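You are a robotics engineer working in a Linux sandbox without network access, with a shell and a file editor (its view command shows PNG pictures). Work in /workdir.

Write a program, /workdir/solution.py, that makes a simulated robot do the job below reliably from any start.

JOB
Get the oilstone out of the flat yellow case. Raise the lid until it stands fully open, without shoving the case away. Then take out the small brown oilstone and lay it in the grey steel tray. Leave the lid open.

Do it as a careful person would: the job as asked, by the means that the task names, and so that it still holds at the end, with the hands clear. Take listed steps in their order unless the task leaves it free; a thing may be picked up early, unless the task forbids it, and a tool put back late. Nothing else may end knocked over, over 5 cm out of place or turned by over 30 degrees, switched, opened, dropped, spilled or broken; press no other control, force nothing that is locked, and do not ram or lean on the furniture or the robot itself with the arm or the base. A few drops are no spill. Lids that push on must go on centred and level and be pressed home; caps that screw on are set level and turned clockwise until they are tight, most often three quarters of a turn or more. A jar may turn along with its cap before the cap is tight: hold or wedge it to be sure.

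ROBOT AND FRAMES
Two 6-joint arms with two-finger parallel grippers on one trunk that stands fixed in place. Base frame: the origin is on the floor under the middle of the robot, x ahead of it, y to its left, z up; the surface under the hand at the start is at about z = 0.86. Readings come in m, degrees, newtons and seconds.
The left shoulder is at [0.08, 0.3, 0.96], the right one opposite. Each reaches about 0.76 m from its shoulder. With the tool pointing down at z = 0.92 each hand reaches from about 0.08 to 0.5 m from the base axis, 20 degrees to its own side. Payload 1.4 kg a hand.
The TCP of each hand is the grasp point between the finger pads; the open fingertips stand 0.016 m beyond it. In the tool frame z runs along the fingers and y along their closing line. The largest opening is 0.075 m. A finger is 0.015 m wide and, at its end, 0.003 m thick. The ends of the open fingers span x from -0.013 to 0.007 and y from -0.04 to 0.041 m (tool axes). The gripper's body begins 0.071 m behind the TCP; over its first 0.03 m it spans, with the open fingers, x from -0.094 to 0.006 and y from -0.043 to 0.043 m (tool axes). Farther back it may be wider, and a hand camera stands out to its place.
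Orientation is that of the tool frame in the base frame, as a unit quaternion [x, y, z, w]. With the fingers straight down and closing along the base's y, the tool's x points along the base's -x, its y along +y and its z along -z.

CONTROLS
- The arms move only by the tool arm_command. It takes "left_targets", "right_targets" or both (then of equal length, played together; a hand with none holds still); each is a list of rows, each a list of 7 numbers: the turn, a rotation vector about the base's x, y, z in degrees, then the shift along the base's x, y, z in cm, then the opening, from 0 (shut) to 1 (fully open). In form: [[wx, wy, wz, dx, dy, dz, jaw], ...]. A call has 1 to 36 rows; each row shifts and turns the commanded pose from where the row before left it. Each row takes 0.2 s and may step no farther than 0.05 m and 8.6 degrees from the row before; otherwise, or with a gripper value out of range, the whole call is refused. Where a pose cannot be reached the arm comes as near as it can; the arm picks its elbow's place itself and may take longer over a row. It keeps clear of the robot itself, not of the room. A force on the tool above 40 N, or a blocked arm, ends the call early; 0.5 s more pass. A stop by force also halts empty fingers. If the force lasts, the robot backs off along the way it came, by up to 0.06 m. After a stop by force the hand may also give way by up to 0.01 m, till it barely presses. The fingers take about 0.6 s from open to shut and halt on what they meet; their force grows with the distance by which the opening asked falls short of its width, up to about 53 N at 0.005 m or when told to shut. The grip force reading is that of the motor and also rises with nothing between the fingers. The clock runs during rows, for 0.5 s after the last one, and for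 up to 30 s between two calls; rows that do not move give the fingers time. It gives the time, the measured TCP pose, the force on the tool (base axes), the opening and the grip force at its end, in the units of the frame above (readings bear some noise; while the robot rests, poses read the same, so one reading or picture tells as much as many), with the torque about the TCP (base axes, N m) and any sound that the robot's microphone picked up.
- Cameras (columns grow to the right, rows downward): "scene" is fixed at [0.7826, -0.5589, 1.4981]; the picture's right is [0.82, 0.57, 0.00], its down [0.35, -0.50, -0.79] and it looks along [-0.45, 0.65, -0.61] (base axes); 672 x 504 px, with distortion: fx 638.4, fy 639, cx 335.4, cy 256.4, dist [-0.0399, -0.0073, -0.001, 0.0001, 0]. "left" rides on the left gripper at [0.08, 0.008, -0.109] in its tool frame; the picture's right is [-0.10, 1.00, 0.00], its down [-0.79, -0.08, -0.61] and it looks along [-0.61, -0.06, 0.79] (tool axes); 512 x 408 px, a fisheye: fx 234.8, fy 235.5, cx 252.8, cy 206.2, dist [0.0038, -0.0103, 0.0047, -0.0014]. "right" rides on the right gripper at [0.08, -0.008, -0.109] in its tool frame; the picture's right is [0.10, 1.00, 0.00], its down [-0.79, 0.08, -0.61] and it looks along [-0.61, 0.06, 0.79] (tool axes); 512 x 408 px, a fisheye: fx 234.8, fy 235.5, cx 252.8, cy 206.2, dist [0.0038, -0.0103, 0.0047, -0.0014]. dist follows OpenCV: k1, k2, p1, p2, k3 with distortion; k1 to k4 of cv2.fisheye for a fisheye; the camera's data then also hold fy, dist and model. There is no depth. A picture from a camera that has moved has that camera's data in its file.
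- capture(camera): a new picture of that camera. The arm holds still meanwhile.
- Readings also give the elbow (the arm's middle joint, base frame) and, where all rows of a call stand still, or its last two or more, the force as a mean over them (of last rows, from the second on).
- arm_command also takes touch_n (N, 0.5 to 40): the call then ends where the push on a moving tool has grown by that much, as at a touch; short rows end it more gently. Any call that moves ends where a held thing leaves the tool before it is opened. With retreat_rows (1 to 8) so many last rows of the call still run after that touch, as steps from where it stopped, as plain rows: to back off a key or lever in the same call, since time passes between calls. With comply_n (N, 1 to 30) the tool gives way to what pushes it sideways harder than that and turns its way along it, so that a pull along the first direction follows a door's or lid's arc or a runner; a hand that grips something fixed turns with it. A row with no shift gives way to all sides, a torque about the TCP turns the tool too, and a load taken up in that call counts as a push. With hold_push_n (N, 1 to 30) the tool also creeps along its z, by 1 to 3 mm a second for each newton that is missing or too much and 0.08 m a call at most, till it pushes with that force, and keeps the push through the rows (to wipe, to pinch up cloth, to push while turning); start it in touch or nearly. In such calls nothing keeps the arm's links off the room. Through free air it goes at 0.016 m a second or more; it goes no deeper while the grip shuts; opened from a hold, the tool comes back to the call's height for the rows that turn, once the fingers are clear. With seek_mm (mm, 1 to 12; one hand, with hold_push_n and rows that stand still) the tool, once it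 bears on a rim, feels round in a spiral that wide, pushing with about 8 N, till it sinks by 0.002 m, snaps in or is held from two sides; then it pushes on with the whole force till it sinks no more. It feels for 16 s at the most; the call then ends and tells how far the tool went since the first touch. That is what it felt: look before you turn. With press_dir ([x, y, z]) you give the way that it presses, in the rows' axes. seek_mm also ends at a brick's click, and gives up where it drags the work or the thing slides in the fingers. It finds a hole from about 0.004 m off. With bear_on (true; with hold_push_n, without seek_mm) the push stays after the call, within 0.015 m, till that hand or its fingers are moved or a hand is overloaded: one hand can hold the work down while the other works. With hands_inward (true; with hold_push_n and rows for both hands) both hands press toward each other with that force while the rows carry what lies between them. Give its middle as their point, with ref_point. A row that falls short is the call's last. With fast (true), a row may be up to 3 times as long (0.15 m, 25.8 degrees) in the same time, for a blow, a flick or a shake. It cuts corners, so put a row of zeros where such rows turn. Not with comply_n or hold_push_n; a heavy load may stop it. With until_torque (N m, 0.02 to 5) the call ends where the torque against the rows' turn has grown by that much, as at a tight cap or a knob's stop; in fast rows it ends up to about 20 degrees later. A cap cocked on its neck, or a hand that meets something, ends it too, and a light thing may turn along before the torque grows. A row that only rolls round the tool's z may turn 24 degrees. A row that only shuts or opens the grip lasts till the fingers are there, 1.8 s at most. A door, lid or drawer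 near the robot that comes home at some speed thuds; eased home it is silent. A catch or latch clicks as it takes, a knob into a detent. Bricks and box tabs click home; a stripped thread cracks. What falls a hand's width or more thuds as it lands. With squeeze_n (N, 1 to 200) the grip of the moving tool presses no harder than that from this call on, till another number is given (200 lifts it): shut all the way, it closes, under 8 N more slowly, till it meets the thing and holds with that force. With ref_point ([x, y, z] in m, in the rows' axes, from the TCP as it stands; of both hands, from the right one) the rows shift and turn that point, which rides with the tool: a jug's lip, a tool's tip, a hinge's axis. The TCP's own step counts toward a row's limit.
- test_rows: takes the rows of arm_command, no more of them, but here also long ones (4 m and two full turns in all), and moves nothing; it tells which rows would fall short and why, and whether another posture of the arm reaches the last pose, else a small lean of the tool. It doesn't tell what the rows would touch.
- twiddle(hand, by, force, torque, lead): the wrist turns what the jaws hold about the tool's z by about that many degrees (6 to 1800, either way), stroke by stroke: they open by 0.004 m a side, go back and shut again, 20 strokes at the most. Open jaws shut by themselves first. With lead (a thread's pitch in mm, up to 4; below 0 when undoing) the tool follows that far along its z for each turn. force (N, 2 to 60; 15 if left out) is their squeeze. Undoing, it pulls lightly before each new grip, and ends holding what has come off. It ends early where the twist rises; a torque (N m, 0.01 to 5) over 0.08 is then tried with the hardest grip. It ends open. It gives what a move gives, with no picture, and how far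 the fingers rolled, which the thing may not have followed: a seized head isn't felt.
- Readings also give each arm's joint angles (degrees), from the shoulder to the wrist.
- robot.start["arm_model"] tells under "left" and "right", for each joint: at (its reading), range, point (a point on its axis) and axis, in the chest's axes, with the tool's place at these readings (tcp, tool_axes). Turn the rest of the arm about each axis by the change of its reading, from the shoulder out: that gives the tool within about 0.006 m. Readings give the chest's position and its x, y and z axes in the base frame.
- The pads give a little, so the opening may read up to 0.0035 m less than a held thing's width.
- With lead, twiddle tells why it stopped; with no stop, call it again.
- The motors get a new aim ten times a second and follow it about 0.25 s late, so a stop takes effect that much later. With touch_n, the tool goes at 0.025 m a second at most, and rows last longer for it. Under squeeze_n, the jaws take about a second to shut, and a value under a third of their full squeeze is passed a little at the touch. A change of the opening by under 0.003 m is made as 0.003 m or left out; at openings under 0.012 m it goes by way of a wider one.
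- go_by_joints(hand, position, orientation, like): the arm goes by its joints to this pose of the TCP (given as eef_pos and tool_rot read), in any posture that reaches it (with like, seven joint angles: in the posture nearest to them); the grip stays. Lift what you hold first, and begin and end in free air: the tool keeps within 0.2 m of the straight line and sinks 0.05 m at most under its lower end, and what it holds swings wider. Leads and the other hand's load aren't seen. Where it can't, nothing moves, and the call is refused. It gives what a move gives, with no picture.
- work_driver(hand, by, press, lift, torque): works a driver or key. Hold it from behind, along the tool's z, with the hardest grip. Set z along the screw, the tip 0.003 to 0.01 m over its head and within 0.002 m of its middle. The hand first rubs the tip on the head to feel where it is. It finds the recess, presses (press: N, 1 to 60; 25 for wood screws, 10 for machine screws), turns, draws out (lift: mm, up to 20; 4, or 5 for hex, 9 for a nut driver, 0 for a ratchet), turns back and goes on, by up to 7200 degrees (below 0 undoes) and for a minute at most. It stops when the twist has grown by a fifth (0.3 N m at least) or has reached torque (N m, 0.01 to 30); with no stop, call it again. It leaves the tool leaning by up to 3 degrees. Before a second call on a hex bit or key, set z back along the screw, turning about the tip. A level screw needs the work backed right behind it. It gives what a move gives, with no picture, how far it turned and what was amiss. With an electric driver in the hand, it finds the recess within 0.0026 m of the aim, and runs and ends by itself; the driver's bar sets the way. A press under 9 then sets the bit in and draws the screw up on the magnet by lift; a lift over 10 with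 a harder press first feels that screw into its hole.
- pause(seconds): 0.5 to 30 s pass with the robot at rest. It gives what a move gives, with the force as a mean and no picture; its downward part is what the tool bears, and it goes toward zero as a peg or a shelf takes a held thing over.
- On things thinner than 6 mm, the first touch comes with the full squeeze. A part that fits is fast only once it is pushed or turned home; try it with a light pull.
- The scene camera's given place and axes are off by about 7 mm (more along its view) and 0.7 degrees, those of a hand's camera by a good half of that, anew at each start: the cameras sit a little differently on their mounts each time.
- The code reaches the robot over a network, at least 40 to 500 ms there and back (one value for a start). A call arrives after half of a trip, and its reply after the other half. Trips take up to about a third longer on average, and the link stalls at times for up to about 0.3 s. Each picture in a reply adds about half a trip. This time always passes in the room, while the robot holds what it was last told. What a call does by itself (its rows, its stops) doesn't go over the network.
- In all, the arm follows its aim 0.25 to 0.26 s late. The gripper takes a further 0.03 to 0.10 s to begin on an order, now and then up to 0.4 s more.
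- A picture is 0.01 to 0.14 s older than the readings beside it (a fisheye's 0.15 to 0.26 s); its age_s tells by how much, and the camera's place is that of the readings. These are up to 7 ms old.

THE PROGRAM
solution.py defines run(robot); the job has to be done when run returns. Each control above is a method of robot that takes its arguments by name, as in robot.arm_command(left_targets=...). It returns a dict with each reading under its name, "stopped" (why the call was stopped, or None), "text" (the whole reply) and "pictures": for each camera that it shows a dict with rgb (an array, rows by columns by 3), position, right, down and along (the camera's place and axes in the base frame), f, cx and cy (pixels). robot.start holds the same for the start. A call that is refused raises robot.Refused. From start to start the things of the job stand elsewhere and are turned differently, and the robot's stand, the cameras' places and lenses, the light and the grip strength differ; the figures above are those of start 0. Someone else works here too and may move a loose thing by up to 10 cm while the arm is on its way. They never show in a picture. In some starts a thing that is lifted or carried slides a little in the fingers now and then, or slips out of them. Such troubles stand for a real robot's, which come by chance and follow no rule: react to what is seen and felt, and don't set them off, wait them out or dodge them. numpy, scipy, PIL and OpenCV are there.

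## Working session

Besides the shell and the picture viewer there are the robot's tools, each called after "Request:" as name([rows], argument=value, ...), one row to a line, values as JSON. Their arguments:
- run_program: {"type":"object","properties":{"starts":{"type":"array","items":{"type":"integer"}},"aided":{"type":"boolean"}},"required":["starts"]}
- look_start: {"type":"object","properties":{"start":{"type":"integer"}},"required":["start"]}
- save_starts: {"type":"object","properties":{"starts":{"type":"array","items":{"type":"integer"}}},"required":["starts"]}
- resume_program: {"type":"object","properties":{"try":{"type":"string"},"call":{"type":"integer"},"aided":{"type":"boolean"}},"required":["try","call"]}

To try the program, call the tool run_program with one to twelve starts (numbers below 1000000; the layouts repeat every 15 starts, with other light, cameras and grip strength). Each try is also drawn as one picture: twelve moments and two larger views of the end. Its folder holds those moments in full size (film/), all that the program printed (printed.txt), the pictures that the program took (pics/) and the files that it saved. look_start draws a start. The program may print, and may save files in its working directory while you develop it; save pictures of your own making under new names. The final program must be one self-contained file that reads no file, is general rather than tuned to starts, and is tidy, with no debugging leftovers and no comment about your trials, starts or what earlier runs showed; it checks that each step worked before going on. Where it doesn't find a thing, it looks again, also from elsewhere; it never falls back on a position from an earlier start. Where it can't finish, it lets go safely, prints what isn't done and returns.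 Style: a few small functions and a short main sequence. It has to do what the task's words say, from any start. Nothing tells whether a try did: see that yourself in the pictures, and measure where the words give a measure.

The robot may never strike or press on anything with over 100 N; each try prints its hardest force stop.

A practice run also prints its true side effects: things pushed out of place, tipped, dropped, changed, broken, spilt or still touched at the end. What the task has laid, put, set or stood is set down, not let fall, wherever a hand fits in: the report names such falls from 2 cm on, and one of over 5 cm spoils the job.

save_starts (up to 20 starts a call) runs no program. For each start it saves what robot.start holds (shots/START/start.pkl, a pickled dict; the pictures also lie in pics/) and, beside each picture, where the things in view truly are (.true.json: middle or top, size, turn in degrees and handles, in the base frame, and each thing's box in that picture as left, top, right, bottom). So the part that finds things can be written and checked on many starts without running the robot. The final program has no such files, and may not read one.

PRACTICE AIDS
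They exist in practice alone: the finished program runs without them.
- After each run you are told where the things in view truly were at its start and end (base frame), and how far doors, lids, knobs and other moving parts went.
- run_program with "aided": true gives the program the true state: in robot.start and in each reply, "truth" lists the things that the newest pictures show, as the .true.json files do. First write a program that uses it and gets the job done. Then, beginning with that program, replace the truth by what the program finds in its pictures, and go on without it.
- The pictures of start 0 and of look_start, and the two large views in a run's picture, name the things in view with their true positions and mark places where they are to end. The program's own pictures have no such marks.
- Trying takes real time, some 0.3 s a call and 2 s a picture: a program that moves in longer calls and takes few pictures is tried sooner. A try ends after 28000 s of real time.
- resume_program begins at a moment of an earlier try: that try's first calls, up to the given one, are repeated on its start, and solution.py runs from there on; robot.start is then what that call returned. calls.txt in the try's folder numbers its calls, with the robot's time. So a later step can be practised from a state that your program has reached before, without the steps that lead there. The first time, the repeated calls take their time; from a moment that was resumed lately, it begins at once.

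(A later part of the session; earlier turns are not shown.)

View /workdir/m0.png

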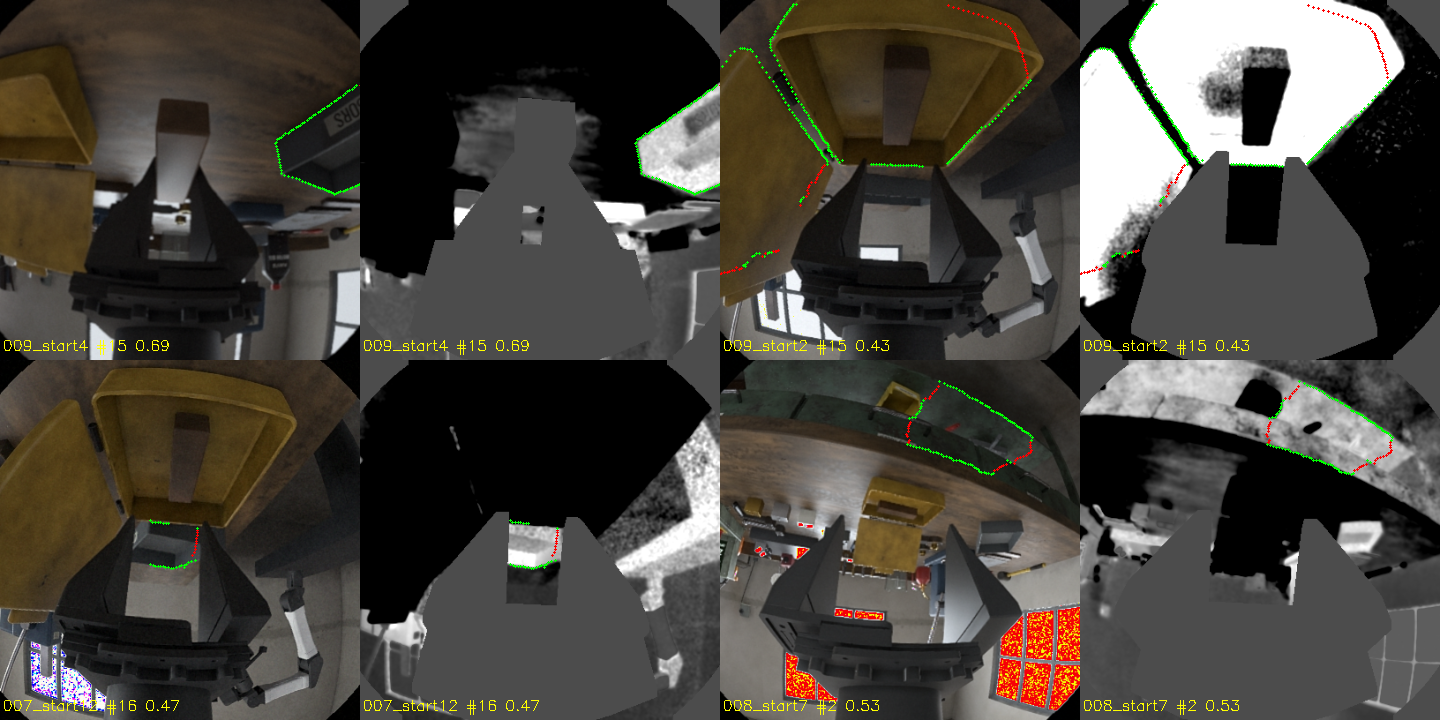

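```bash
cd /workdir && cat build.sh && wc -l src/* && cat src/a_shapes.py src/b_see.py
```

```text
#!/bin/bash
cd /workdir; cat src/[a-f]_*.py > final.py
if [ "$1" = dev ]; then cat final.py src/z_dev.py $2 > solution.py; else cp final.py solution.py; fi
python -c "import ast;ast.parse(open('solution.py').read())"; wc -l final.py
  173 src/a_shapes.py
  205 src/b_see.py
  129 src/c_move.py
   90 src/d_find.py
   79 src/e_plan.py
  161 src/f_job.py
   12 src/y_drop.py
   62 src/z_dev.py
  911 total
"""Open the yellow case and lay the oilstone in the grey steel tray.

Things are found by fitting their outlines to the pictures; the same fit tells how far a hand
truly is from its readings. A finger pad lifts the lid by its lip. The stone goes straight to
the tray if one arm reaches both, and otherwise by way of a bare spot on the bench.
Lengths are in metres and angles in degrees. A pose is a position and a rotation matrix.
"""
from collections import namedtuple
from itertools import islice, product

import cv2
import numpy as np
from scipy.spatial.transform import Rotation

BENCH = 0.86
FLOOR = 0.004                                # the bottom of the case or tray, over the bench
SIZE = {"case": (0.12, 0.17, 0.036), "tray": (0.2, 0.13, 0.04), "stone": (0.1, 0.025, 0.022)}
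WALL = 0.003
HINGE = np.array([0.0625, 0, 0.037])         # in the case's frame, whose x runs from lip to hinge
LID_OPEN = 110
JAW, FINGERTIP = 0.075, 0.016
GRASP_OPENING = 0.048
PITCHES = (0, 12, 22, 30, 36)                # of the hand, about the line between its pads
TOO_AWKWARD = 60                             # the cost beyond which a hold is not tried
SURE = {"case": 0.45, "tray": 0.45, "stone": 0.4}           # the quality that a sighting needs
UP = np.array([0.0, 0, 1])
DOWN = np.diag([-1.0, 1, -1])                # the tool with its fingers straight down

# angle: how far the case's lid is open, or how steeply the stone leans; rise: its lowest point
Thing = namedtuple("Thing", "kind x y yaw angle rise", defaults=(0.0, 0.0))
# quality: the share of the outline that lies on an edge; size: its length; error: the camera's
Sighting = namedtuple("Sighting", "quality size thing error")
# a way to hold the stone where it rests: how awkward it is, and the hand's pose
Hold = namedtuple("Hold", "cost pose stone")


class Setback(Exception):
    """A step did not go as planned."""


# ---------------------------------------------------------------- shapes

def turn(axis, degrees):
    """The rotation matrix about a named axis, or a stack of them."""
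    vector = np.multiply.outer(np.radians(degrees), np.eye(3)["xyz".index(axis)])
    return Rotation.from_rotvec(vector).as_matrix()


def carried(pose, points):
    """Points of a frame in base coordinates, for one pose of that frame or a stack of poses."""
    return pose[0][..., None, :] + points @ np.swapaxes(pose[1], -1, -2)


def corrected(pose, error):
    """A pose, raised by an error's first number and tilted about x and y by the other two."""
    tilt = Rotation.from_rotvec([error[1], error[2], 0], degrees=True).as_matrix()
    return pose[0] + error[0] * UP, tilt @ pose[1]


def shifted(pose, shift):
    return pose[0] + shift, pose[1]


def apart(one, other):
    return np.hypot(one.x - other.x, one.y - other.y)


def unit(vectors):
    return vectors / (np.linalg.norm(vectors, axis=-1, keepdims=True) + 1e-12)


def block(xs, ys, zs):
    return np.array(list(product(xs, ys, zs)), float)


def frame(thing):
    """The pose of the stone's middle, or of the middle of a container's underside."""
    place, axes = np.array([thing.x, thing.y, BENCH + thing.rise]), turn("z", thing.yaw)
    if thing.kind == "stone":
        axes = axes @ turn("y", -thing.angle)
        place[2] += abs(axes[2]) @ SIZE["stone"] / 2
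    return place, axes


def lid_frame(case):
    place, axes = frame(case)
    return place + axes @ HINGE, axes @ turn("y", case.angle)


def rounded_body(kind, radius):
    length, width, height = SIZE[kind]
    corner = [(length / 2 - radius * (1 - np.cos(a)), width / 2 - radius * (1 - np.sin(a)))
              for a in np.radians([0, 45, 90])]
    return np.vstack([block((-x, x), (-y, y), (0, height)) for x, y in corner])


BODY = {"case": rounded_body("case", 0.0075), "tray": rounded_body("tray", 0.0075),
        "stone": block((-1, 1), (-1, 1), (-1, 1)) * SIZE["stone"] / 2}
LID = [block((-0.1217, -0.004), (-0.0836, 0.0836), (0.001, 0.0107)),
       block((-0.1355, -0.12), (-0.0245, 0.0245), (0.003, 0.0065))]      # the slab and its lip


def convex_parts(thing):
    parts = [carried(frame(thing), BODY[thing.kind])]
    if thing.kind == "case":
        parts += [carried(lid_frame(thing), part) for part in LID]
    return parts


def margin(stone, container):
    """How far the stone is inside a container's walls; below zero, it is not wholly inside."""
    place, axes = frame(container)
    corners = (convex_parts(stone)[0] - place) @ axes
    return (np.divide(SIZE[container.kind], 2) - WALL - abs(corners))[:, :2].min()


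def obstacles(things):
    """The containers' walls and the lid, as boxes: (pose, low corner, high corner)."""
    boxes = []
    for thing in things:
        if thing.kind == "stone":
            continue
        high = np.multiply(SIZE[thing.kind], (0.5, 0.5, 1))
        place, axes = frame(thing)
        for facing in (axes, axes @ turn("z", 180)):
            boxes.append(((place, facing), np.array([high[0] - WALL, -high[1], 0]), high))
            boxes.append(((place, facing), np.array([-high[0], high[1] - WALL, 0]), high))
        if thing.kind == "case":
            boxes += [(lid_frame(thing), part.min(0), part.max(0)) for part in LID]
    return boxes


def clearance(points, boxes):
    """The least distance from a set of points (or each of a stack of sets) to the boxes."""
    least = np.full(points.shape[:-2], np.inf)
    for (place, axes), low, high in boxes:
        local = (points - place) @ axes
        outside = np.maximum(np.maximum(low - local, local - high), 0)
        least = np.minimum(least, np.sqrt((outside ** 2).sum(-1).min(-1)))
    return least


def hidden(eye, points, boxes):
    """Which points lie behind one of the boxes, as seen from the eye."""
    behind = np.zeros(len(points), bool)
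    for (place, axes), low, high in boxes:
        origin, ray = (eye - place) @ axes, (points - eye) @ axes + 1e-12
        a, b = (low - 0.002 - origin) / ray, (high + 0.002 - origin) / ray
        enter, leave = np.minimum(a, b).max(1), np.maximum(a, b).min(1)
        behind |= (enter < leave) & (enter < 1) & (leave > 0)
    return behind


def hand_parts(opening):
    """Points on the two wedge-shaped fingers and on the gripper's body, in the tool frame."""
    sections = [(FINGERTIP, -0.006, 0.004, 0.0025), (0.008, -0.014, 0.006, 0.0035),
                (0, -0.023, 0.007, 0.0045), (-0.008, -0.033, 0.007, 0.006),
                (-0.018, -0.046, 0.007, 0.008), (-0.03, -0.061, 0.007, 0.012),
                (-0.043, -0.077, 0.008, 0.017), (-0.056, -0.094, 0.008, 0.022),
                (-0.071, -0.094, 0.008, 0.022)]                  # z, least x, most x, thickness
    finger = np.vstack([block(np.linspace(back, front, 3), (opening / 2, opening / 2 + thick), [z])
                        for z, back, front, thick in sections])
    body = block((-0.094, -0.044, 0.006), (-0.043, 0, 0.043), (-0.062, -0.1))
    return [finger, finger * [1, -1, 1], body]


def hand_points(opening):
    """Points all over the hand: first on the fingers, then on the body, the wrist and the camera."""
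    body = block(np.linspace(-0.094, 0.006, 5), np.linspace(-0.043, 0.043, 4), (-0.062, -0.1))
    wrist = block((-0.08, -0.044, -0.008), (-0.036, 0, 0.036), (-0.135, -0.17))
    camera = block((0.065, 0.08, 0.095), (-0.022, 0, 0.022), (-0.095, -0.125))
    return [np.vstack(hand_parts(opening)[:2]), np.vstack([body, wrist, camera])]

# ---------------------------------------------------------------- seeing

def sample(image, pixels):
    """The image at these pixel positions (a table of them); NaN outside it."""
    pixels = pixels.astype(np.float32)
    return cv2.remap(image, pixels[..., 0], pixels[..., 1], cv2.INTER_LINEAR,
                     borderValue=(np.nan,) * 3)


def colour_maps(rgb):
    """For each material, how much each pixel looks like it, from 0 to 1."""
    def ramp(value, none, full):
        return np.clip((value - none) / (full - none), 0, 1).astype(np.float32)

    smooth = cv2.GaussianBlur(rgb, (0, 0), 1.2)
    light = smooth.sum(2) + 15
    r, g, b = np.moveaxis(smooth, 2, 0) / light
    warm, rust = r - b, r - 2 * g + b
    wood = (warm > 0.06) & (abs(rust - 0.01) < 0.05)
    if wood.any():
        rust, light = rust - np.median(rust[wood]), light / np.median(light[wood])
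    return {"case": np.maximum(ramp(g - b, 0.08, 0.16), ramp(rust, -0.01, -0.06) * (r > g)),
            "tray": ramp(warm, 0.07, -0.03) * (1 - 0.6 * ramp(light, 0.8, 2.2)),
            "stone": ramp(rust, -0.01, 0.028) * ramp(rust, 0.22, 0.15) * ramp(warm, -0.01, 0.04),
            "wood": ramp(warm, 0.03, 0.07) * ramp(abs(rust), 0.07, 0.04)}


class View:
    """A picture. Its camera may be off by an error: a rise, and two tilts about the pivot."""

    def __init__(self, picture, pivot, doubt, error=(0, 0, 0), covered=()):
        self.picture, self.pivot, self.doubt = picture, np.array(pivot), np.array(doubt)
        self.error = np.array(error, float)
        self.rgb = np.asarray(picture["rgb"], np.float32)
        blind = np.zeros(self.rgb.shape[:2], np.uint8)
        if len(covered):
            blind[:] = 1
            cv2.circle(blind, (round(picture["cx"]), round(picture["cy"])), blind.shape[1] // 2, 0, -1)
            for part in covered:
                cv2.fillConvexPoly(blind, cv2.convexHull(self.project(part, (0, 0, 0)).astype(np.int32)), 1)
            gripper = self.rgb[-100:, blind.shape[1] // 2 - 50:][:, :100].mean((0, 1)) + 3
            self.rgb = self.rgb * gripper.mean() / gripper      # the gripper is a neutral grey
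        blind = cv2.dilate(blind, np.ones((11, 11), np.uint8)) > 0
        self.maps = {name: np.where(blind, np.float32(np.nan), likeness)
                     for name, likeness in colour_maps(self.rgb).items()}

    def camera(self, error=None):
        place, tilt = corrected((self.pivot, np.eye(3)), self.error if error is None else error)
        axes = np.array([self.picture[name] for name in ("right", "down", "along")]).T
        return place + tilt @ (self.picture["position"] - self.pivot), tilt @ axes

    def project(self, points, error=None):
        eye, axes = self.camera(error)
        x, y, z = np.moveaxis((points - eye) @ axes, -1, 0)
        lens = self.picture
        k = lens.get("dist", np.zeros(5))
        if lens.get("model") == "fisheye":
            radius = np.hypot(x, y) + 1e-12
            angle = np.arctan2(radius, z)
            scale = angle * np.polyval([*k[3::-1], 1], np.minimum(angle, 1.4) ** 2) / radius
            u, v = x * scale, y * scale
        else:
            x, y = x / np.maximum(z, 0.01), y / np.maximum(z, 0.01)
            r2 = np.minimum(x * x + y * y, 1)
            scale = np.polyval([k[4], k[1], k[0], 1], r2) + 2 * (k[2] * y + k[3] * x)
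            u, v = x * scale + k[3] * r2, y * scale + k[2] * r2
        return np.stack([lens["f"] * u + lens["cx"], lens.get("fy", lens["f"]) * v + lens["cy"]], -1)


def search(view, kind, around, radius, boxes):
    """The likeliest places of a thing: where its footprint, but not the surround, has its colour."""
    length, width, height = SIZE[kind]
    cell, levels = (0.003, (0.6, 1)) if kind == "stone" else (0.005, (0.1, 1))
    ticks = np.arange(-radius - length, radius + length, cell)
    dx, dy = np.meshgrid(ticks, ticks)
    ground = np.dstack([around[0] + dx, around[1] + dy, np.full_like(dx, BENCH)])
    above = np.min([sample(view.maps[kind], view.project(ground + level * height * UP))
                    for level in levels], 0)
    unseen = hidden(view.camera()[0], ground.reshape(-1, 3) + height * UP, boxes)
    above[np.isnan(above) | unseen.reshape(above.shape)] = 0.35
    reach = round(0.75 * length / cell)
    kernel_y, kernel_x = np.mgrid[-reach:reach + 1, -reach:reach + 1] * cell
    yaws, scores = np.arange(-90, 90, 6.0), []
    for yaw in yaws:
        local = abs(np.dstack([kernel_x, kernel_y]) @ turn("z", yaw)[:2, :2])
        beyond = (local - [length / 2, width / 2]).max(2)
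        inside, ring = beyond < 0, (beyond > cell) & (beyond < 5 * cell)
        scores.append(cv2.filter2D(above, -1, inside / inside.sum() - 0.8 * ring / ring.sum()))
    score, best_yaw = np.max(scores, 0), yaws[np.argmax(scores, 0)]
    score[np.hypot(dx, dy) > radius] = 0
    places = []
    while len(places) < 3 and score.max() > 0.25:
        peak = np.unravel_index(score.argmax(), score.shape)
        places.append(Thing(kind, *ground[peak][:2], best_yaw[peak]))
        score[np.hypot(dx - dx[peak], dy - dy[peak]) < length / 2] = 0
    return places


def outline(view, thing, error, boxes):
    """Samples of a thing's visible outline: weights on its vertices, pixels, outward normals."""
    parts = convex_parts(thing)
    vertices, (eye, axes) = np.vstack(parts), view.camera(error)
    ahead = unit(vertices.mean(0) - eye)
    across = unit(np.cross(axes[:, 1], ahead))
    facing = np.array([across, np.cross(ahead, across), ahead])

    def flatten(points):
        local = (points - eye) @ facing.T
        return (1000 * local[:, :2] / np.maximum(local[:, 2:], 1e-3)).astype(np.float32)

    flat, corners, pure = flatten(vertices), view.project(vertices, error), np.eye(len(vertices))
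    starts = np.cumsum([0] + [len(part) for part in parts])
    hulls = [a + cv2.convexHull(flat[a:b], returnPoints=False).ravel()
             for a, b in zip(starts, starts[1:])]
    weights, ways = [np.zeros((0, len(vertices)))], [np.zeros((0, 3))]
    for hull in hulls:
        for i, j in zip(hull, np.roll(hull, -1)):
            count = min(round(np.linalg.norm(corners[i] - corners[j]) / 3), 40)
            mixes = pure[i] + np.outer((np.arange(count) + 0.5) / max(count, 1), pure[j] - pure[i])
            bare = [all(other is hull or cv2.pointPolygonTest(flat[other], spot.tolist(), True) < -15
                        for other in hulls) for spot in flatten(mixes @ vertices)]
            weights.append(mixes[bare])
            ways.append(np.tile(vertices[j] - vertices[i], (sum(bare), 1)))
    weights, ways = np.vstack(weights), np.vstack(ways)
    points = weights @ vertices
    pixels = view.project(points, error)
    normals = unit(view.project(points + 1e-3 * ways, error) - pixels)[:, ::-1] * [1, -1]
    pixels[hidden(eye, points, boxes)] = -1000
    return weights, pixels, normals


def find_edges(view, kind, pixels, normals, reach):
    """How far along each normal the thing's colour ends, and how sharply (NaN: out of sight)."""
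    if not len(pixels):
        return np.zeros(0), np.zeros(0)
    steps = np.arange(-reach - 6, reach + 6.1, 0.5)
    profile = sample(view.maps[kind], pixels[:, None] + steps[:, None] * normals[:, None])
    inside = np.linspace(0.4, 1, 12) / 8.4
    drop = np.lib.stride_tricks.sliding_window_view(profile, 25, axis=1) @ np.r_[inside, 0, -inside[::-1]]
    steps = steps[12:-12]
    best = (np.nan_to_num(drop) - 0.1 * abs(steps) / reach).argmax(1)
    offset, sharpness = steps[best], drop[np.arange(len(best)), best]
    # The edge proper lies where the colour is half way between that inside and that outside.
    across = offset[:, None] + np.arange(-3, 3.1, 0.5)
    colours = np.nan_to_num(sample(view.rgb, pixels[:, None] + across[..., None] * normals[:, None]))
    outer = colours[:, -3:].mean(1, keepdims=True)
    contrast = colours[:, :3].mean(1, keepdims=True) - outer
    power = (contrast ** 2).sum(2)
    share = np.clip(((colours - outer) * contrast).sum(2) / (power + 1), 0, 1)
    return offset + (share.sum(1) / 2 - 3.25) * (power[:, 0] > 200), sharpness


def fit(view, guess, boxes, swing):
    """Fit a thing's outline to the picture, and the camera's error with it."""
    start = np.r_[view.error, guess[1:]]
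    doubt = np.r_[view.doubt, 0.04, 0.04, 20, swing * (guess.angle != 0), 0]

    def unpack(change):
        state = start + doubt * change
        return Thing(guess.kind, *state[3:]), state[:3]

    def misses(change):
        thing, error = unpack(change)
        points = weights @ np.vstack(convex_parts(thing))
        return ((view.project(points, error) - pixels) * normals).sum(1) - offsets

    change, eye = np.zeros(len(start)), np.eye(len(start))
    for reach in (26, 16, 10, 6, 4, 3):
        weights, pixels, normals = outline(view, *unpack(change), boxes)
        offsets, sharpness = find_edges(view, guess.kind, pixels, normals, reach)
        miss = misses(change)
        slopes = np.array([(misses(change + 1e-3 * e) - miss) / 1e-3 for e in eye])
        for _ in range(6):
            trusted = slopes * (sharpness > 0.2) / (1 + (4 * miss / reach) ** 2) / reach ** 2 * 4
            step = -np.linalg.solve(trusted @ slopes.T + eye, trusted @ miss + change)
            change, miss = change + step, miss + step @ slopes
    on_edge = (sharpness > 0.2) * np.exp(-(miss / 2) ** 2)
    size = np.where(np.isfinite(sharpness), 1, 0.2).sum() + 12
    return Sighting(on_edge.sum() / size, size, *unpack(change))


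def guesses(view, last, radius, others, swing):
    """Poses to start fitting from: the thing's last one and the likeliest places around it."""
    places = search(view, last.kind, last[1:3], radius, obstacles(others))
    if last.kind == "case":
        places += [place._replace(yaw=place.yaw % 180 - 90) for place in places]
        places = [place._replace(angle=last.angle) for place in places]
        places += [last._replace(angle=angle) for angle in (0, 50, 70, 90, LID_OPEN) if swing]
    if last.kind == "stone":
        places = [place._replace(angle=angle, rise=FLOOR * any(margin(place, o) > -0.012 for o in others))
                  for place in places for angle in (0, -30, 30)]
    return places + [last]


def sightings(view, last, radius, things, swing=10):
    """Fits of a thing, the best supported first. Swing is the doubt about its angle."""
    others = [thing for thing in things if thing.kind != last.kind]
    boxes = obstacles(others)
    underside = block(np.linspace(-0.05, 0.05, 21), (-0.012, 0.012), [-0.011])
    fits = [fit(view, guess, boxes, swing) for guess in guesses(view, last, radius, others, swing)]
    if last.kind == "stone":                 # it can only lean if a rim props it up
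        fits = [seen for seen in fits if not seen.thing.angle or abs(seen.thing.angle) > 15
                and clearance(carried(frame(seen.thing), underside), boxes) < 0.008]
    return sorted(fits, key=lambda seen: (0.4 - seen.quality) * seen.size)
```

```bash
cd /workdir && cat src/c_move.py src/d_find.py src/e_plan.py
```

```text
# ---------------------------------------------------------------- moving

def tool(heading, pitch, roll=0):
    """The tool's axes, its fingers pitched from straight down toward a heading."""
    return turn("z", heading) @ turn("y", -pitch) @ turn("z", roll) @ DOWN


class Arm:
    """One arm. Poses are true ones, as far as known: readings corrected by the hand's error."""

    def __init__(self, robot, side):
        self.robot, self.side = robot, side
        self.base = np.array([0.06, 0.3 if side == "left" else -0.3, 0.96])
        self.error, self.jaw = np.zeros(3), JAW
        self.load, self.pitch = [], 0        # a held stone's corners in the tool frame; its grip
        self.read(robot.start)
        self.order = self.reading

    def read(self, reply):
        self.reading = (np.array(reply[f"{self.side}_eef_pos"]),
                        Rotation.from_quat(reply[f"{self.side}_tool_rot"]).as_matrix())
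        self.opening = reply[f"{self.side}_opening"]

    @property
    def pose(self):
        return corrected(self.reading, self.error)

    def view(self):
        picture = self.robot.capture(camera=self.side)["pictures"][self.side]
        covered = [carried(self.reading, part) for part in hand_parts(self.opening) + self.load]
        return View(picture, self.reading[0], (0.01, 3, 3), self.error, covered)

    def bearing(self, place):
        """The distance and heading of a place, or of a stack of places, from the arm's base."""
        x, y = (np.array(place)[..., :2] - self.base[:2]).T
        return np.hypot(x, y), np.degrees(np.arctan2(y, x))

    def wrist_angles(self, place, axes):
        """The tool's inward pitch, sideways lean and roll in the arm's plane through a place."""
        local = turn("z", -self.bearing(place)[1]) @ axes @ DOWN
        return Rotation.from_matrix(local).as_euler("YXZ", degrees=True)

    def slack(self, poses):
        """About how many degrees the tightest joint has left at each pose."""
        places, axes = corrected(poses, -self.error)
        wrist = places - axes @ [0.044, 0, 0.1663]
        pitch, lean, roll = self.wrist_angles(wrist, axes).T
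        out = self.bearing(wrist)[0] - 0.02 + 0.074 * np.sin(np.radians(pitch))
        up = wrist[..., 2] - self.base[2] + 0.074 * np.cos(np.radians(pitch))
        stretch = np.hypot(out, up) / 0.5163
        forearm = np.degrees(np.arctan2(up, out) - 1.025 * np.arccos(np.minimum(stretch, 1)))
        return np.min([11.75 - pitch - forearm, 88 - abs(lean), 118 - abs(roll), 300 * (1 - stretch)], 0)

    def path(self, goal, pace, detour):
        """Poses up to the goal, bowed toward the robot, and pitched outward where reach needs it."""
        start, end = [np.r_[pose[0], self.wrist_angles(*pose)]
                      for pose in (corrected(self.order, self.error), goal)]
        count = int(max(np.linalg.norm((end - start)[:3]) / pace, np.linalg.norm((end - start)[3:]) / 6))
        shares = np.linspace(0, 1, count + 2)[1:, None]
        places, angles = np.hsplit(start + shares * (end - start), 2)
        places[:, :1] -= detour * np.sin(np.pi * shares)
        for _ in range(25):
            local = Rotation.from_euler("YXZ", angles, degrees=True).as_matrix()
            axes = turn("z", self.bearing(places)[1]) @ local @ DOWN
            angles[self.slack((places, axes)) < 1.5, 0] -= 1
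        return places, axes

    def move(self, goal, pace=0.025, boxes=()):
        """Go to a pose, a pace a row, by the straightest path that keeps clear of the boxes."""
        points = np.vstack(hand_points(self.opening) + self.load)
        paths = [self.path(goal, pace, detour) for detour in (0, 0.02, 0.04, 0.07) if boxes or not detour]
        path = max(paths, key=lambda poses: min(clearance(carried(poses, points), boxes).min(), 0.025))
        rows = []
        for place, axes in zip(*corrected(path, -self.error)):
            swing = Rotation.from_matrix(axes @ self.order[1].T).as_rotvec(degrees=True)
            shift = 100 * (place - self.order[0])
            parts = int(max(np.linalg.norm(swing) / 8, np.linalg.norm(shift) / 4)) + 1
            rows += [np.r_[swing, shift] / parts] * parts
            self.order = place, axes
        for first in range(0, len(rows), 36):
            self.send(rows[first:first + 36])

    def send(self, rows):
        targets = [[*map(float, row), float(self.jaw / JAW)] for row in rows]
        reply = self.robot.arm_command(**{f"{self.side}_targets": targets})
        self.read(reply)
        short = reply["stopped"] or "out of reach" in reply["text"]
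        if short:
            self.order = self.reading
        if self.load and not 0.015 < self.opening < 0.035:
            self.load = []
            raise Setback("the stone is not between the fingers")
        if short:
            raise Setback(f"the {self.side} arm fell short ({reply['stopped'] or 'out of reach'})")

    def nudge(self, shift, pace=0.006):
        self.move(shifted(corrected(self.order, self.error), shift), pace)

    def settle(self, goal):
        """Creep to a pose, making up for the joints' lag without pressing; returns the miss."""
        for gain in (1, 0.8, 0.8, 0.8):
            lead = corrected(self.order, self.error)[0] + gain * (goal[0] - self.pose[0]) - goal[0]
            self.move(shifted(goal, np.clip(lead, -0.014, 0.014)), pace=0.006)
            miss = np.linalg.norm(goal[0] - self.pose[0])
            if miss < 0.0015 or self.lag() > 0.022:
                break
        return miss

    def lag(self):
        return np.linalg.norm(self.order[0] - self.reading[0])

    def grip(self, opening):
        self.jaw = opening
        self.send([np.zeros(6)] * 2)

    def watch(self, place, height, boxes):
        """Hold the hand where its camera overlooks a place on the bench."""
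        distance, heading = self.bearing(place)
        out = np.clip(distance - 0.05, 0.25, 0.52)
        hand = self.base + turn("z", heading) @ [out, 0, BENCH + height - self.base[2]]
        self.move((hand, tool(heading, 25)), boxes=boxes)

    def rise(self):
        """Lift the hand straight up until it is clear of the containers' rims."""
        short = BENCH + 0.1 - corrected(self.order, self.error)[0][2]
        if short > 0.01:
            self.nudge(short * UP, pace=0.012)


# ---------------------------------------------------------------- finding

class Shop:
    """The robot and what it has seen."""

    def __init__(self, robot):
        self.robot, self.things, self.overviews = robot, {}, []
        self.arms = [Arm(robot, "left"), Arm(robot, "right")]
        self.laid = False                    # whether the stone was set down where it lies

    @property
    def boxes(self):
        return obstacles(self.things.values())

    def nearest_arm(self, thing):
        return min(self.arms, key=lambda arm: (not arm.load, arm.bearing(thing[1:3])[0]))

    def park(self, but=None, inward=15):
        """Draw the hands back and up, where they overlook the bench."""
        for arm in self.arms:
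            rest = arm.base + [0.24, 0, 0.12], tool(-inward * np.sign(arm.base[1]), 35)
            if arm is not but and not arm.load and gap(rest, arm.pose) > 0.03:
                arm.rise()
                arm.move(rest, boxes=self.boxes)

    def look(self, arm, kind):
        """Update a thing from a hand's picture; containers near the stone steady its fit."""
        view, wanted = arm.view(), self.things[kind]
        near = [thing for thing in self.things.values()
                if thing is wanted or kind == "stone" and apart(thing, wanted) < 0.25]
        for thing in sorted(near, key=lambda thing: (thing is wanted, apart(thing, wanted))):
            fits = sightings(view, thing, 0.14, self.things.values(), 10 * (thing is wanted))
            if fits and fits[0].quality > SURE[thing.kind]:
                self.things[thing.kind] = fits[0].thing
                arm.error = view.error = fits[0].error
                view.doubt = view.doubt / 3
        return self.things[kind] is not wanted

    def inspect(self, kind):
        """Look at a thing from close by; returns whether it is there."""
        arm = self.nearest_arm(self.things[kind])
        self.park(but=arm)
        arm.rise()
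        arm.watch(self.things[kind][1:3], 0.14, self.boxes)
        return self.look(arm, kind)

    def likely_places(self, kind):
        """Where all the cameras together suggest that a thing lies within reach, best first."""
        scene = self.robot.capture(camera="scene")["pictures"]["scene"]
        views = [View(scene, scene["position"], (0.006, 0.5, 0.5))] + [arm.view() for arm in self.arms]
        self.overviews += views
        last = self.things.get(kind, Thing(kind, 0, 0, 0))._replace(x=0.4, y=0)
        found = [seen for view in views for seen in sightings(view, last, 0.45, self.things.values())
                 if seen.quality > 0.3 and any(arm.bearing(seen.thing[1:3])[0] < 0.7 for arm in self.arms)]
        while found:
            best = max(found, key=lambda seen: seen.quality ** 3 + sum(
                other.quality ** 3 for other in found if apart(seen.thing, other.thing) < 0.06))
            found = [seen for seen in found if apart(seen.thing, best.thing) >= 0.06]
            yield best.thing

    def find(self, kind):
        """Find a thing: where it last was, or else anywhere on the bench."""
        if kind in self.things and self.inspect(kind):
            return self.things[kind]
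        for inward in (15, 45, -15):
            self.park(inward=inward)
            for place in islice(self.likely_places(kind), 3):
                self.things[kind] = place
                if self.inspect(kind):
                    return self.things[kind]
        raise Setback(f"the {kind} was not found")

    def close_in(self, arm, kind, goal, offset):
        """Hover off a goal that goes with a thing, until a new look leaves the goal in place."""
        aim = goal()
        for _ in range(5):
            arm.move(shifted(aim, offset), boxes=self.boxes)
            if not self.look(arm, kind):
                raise Setback(f"the {kind} is not where it was")
            before, aim = aim, goal()
            if gap(before, aim) < 0.02:
                return aim
        raise Setback(f"the {kind} does not stay in place")


def gap(pose, other):
    """How far two poses are apart; a turn counts by the way it makes at a finger's length."""
    return np.linalg.norm(pose[0] - other[0], axis=-1) + 0.05 * np.linalg.norm(pose[1] - other[1], axis=(-1, -2))


# ---------------------------------------------------------------- planning

def grip_pose(pitch, lean=0.0, flip=0.0):
    """The hand's pose in the stone's frame, its pads on the long sides near the middle."""
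    around = turn("z", flip)
    return around @ [-0.006, 0, 0.012], around @ turn("x", lean) @ tool(0, pitch)


def holds(shop, arm, stones, pitch):
    """For each place of the stone, the least awkward way to hold it there at this pitch."""
    tips = (0, 12, 24) if stones[0].angle else (0,)
    tip, lean, flip = np.array(list(product(tips, (0, -4, 4, -8, 8, -12, 12, -18, 18), (0, 180)))).T
    place, axes = grip_pose(pitch + tip, lean, flip)
    frames = [frame(stone) for stone in stones]
    poses = np.vstack([carried(f, place) for f in frames]), np.vstack([f[1] @ axes for f in frames])
    slack = arm.slack(poses)
    cost = ((6 / np.maximum(slack, 0.01)) ** 2 + np.tile(np.hypot(tip, lean) / 9, len(stones)) ** 2
            + gap(poses, arm.pose))
    fingers, rest = [carried([part[slack > 0] for part in poses], points)
                     for points in hand_points(GRASP_OPENING)]
    room = np.minimum(clearance(rest, shop.boxes), rest[..., 2].min(1) - BENCH)
    cost[slack > 0] += ((0.01 / (clearance(fingers, shop.boxes) + 0.004)) ** 2
                        + (0.01 / np.maximum(room, 1e-4)) ** 2)
    best = cost.reshape(len(stones), -1).argmin(1) + len(lean) * np.arange(len(stones))
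    return [Hold(cost[i], (poses[0][i], poses[1][i]), stone) for i, stone in zip(best, stones)]


def rests_in_tray(tray):
    """Places for the stone in the tray, each with the cost of being near its walls."""
    middles = carried(frame(tray), block((0, -0.02, 0.02), (0, -0.015, 0.015), [0]))
    stones = [Thing("stone", x, y, tray.yaw + yaw, 0, FLOOR)
              for x, y, _ in middles for yaw in range(0, 180, 15)]
    return {stone: (0.02 / margin(stone, tray)) ** 2 for stone in stones if margin(stone, tray) > 0.009}


def rests_on_bench(shop):
    """Places for the stone between the case and the tray, each with the cost of not being bare."""
    case, tray = shop.things["case"], shop.things["tray"]
    surround = block(np.linspace(-0.06, 0.06, 7), np.linspace(-0.04, 0.04, 5), [-0.011])
    rests = {}
    for dx, y, yaw in product((-0.04, -0.02, 0), np.linspace(case.y, tray.y, 17), range(0, 180, 15)):
        stone = Thing("stone", case.x + dx, y, yaw)
        ground = carried(frame(stone), surround)
        room = clearance(ground, shop.boxes)
        if room > 0.012 and max(margin(stone, case), margin(stone, tray)) < 0:
            wood = [sample(view.maps["wood"], view.project(ground[None])) for view in shop.overviews]
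            rests[stone] = (0.012 / room) ** 2 - 8 * dx + 5 * (1 - np.nan_to_num(wood).max(0).mean())
    return rests


def cheapest(shop, arm, rests, pitch):
    if not rests:
        return Hold(np.inf, None, None)
    options = [hold._replace(cost=hold.cost + rests[hold.stone])
               for hold in holds(shop, arm, list(rests), pitch)]
    return min(options, key=lambda hold: hold.cost)


def destinations(shop):
    """Where the stone may be set down; a place on the bench costs the way on to the tray too."""
    in_tray, on_bench = rests_in_tray(shop.things["tray"]), rests_on_bench(shop)
    if not on_bench:
        return in_tray
    onward = np.min([np.array([hold.cost for hold in holds(shop, arm, list(on_bench), pitch)])
                     + cheapest(shop, arm, in_tray, pitch).cost
                     for arm, pitch in product(shop.arms, PITCHES)], 0)
    return in_tray | {stone: on_bench[stone] + cost + 1 for stone, cost in zip(on_bench, onward)}


def choose_grip(shop):
    """The arm and the pitch of its hand that suit both taking the stone and setting it down."""
    rests = destinations(shop)
    costs = {(arm, pitch): holds(shop, arm, [shop.things["stone"]], pitch)[0].cost
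             + cheapest(shop, arm, rests, pitch).cost for arm, pitch in product(shop.arms, PITCHES)}
    if min(costs.values()) > TOO_AWKWARD:
        raise Setback("no hand can take the stone toward the tray")
    return min(costs, key=costs.get)
```

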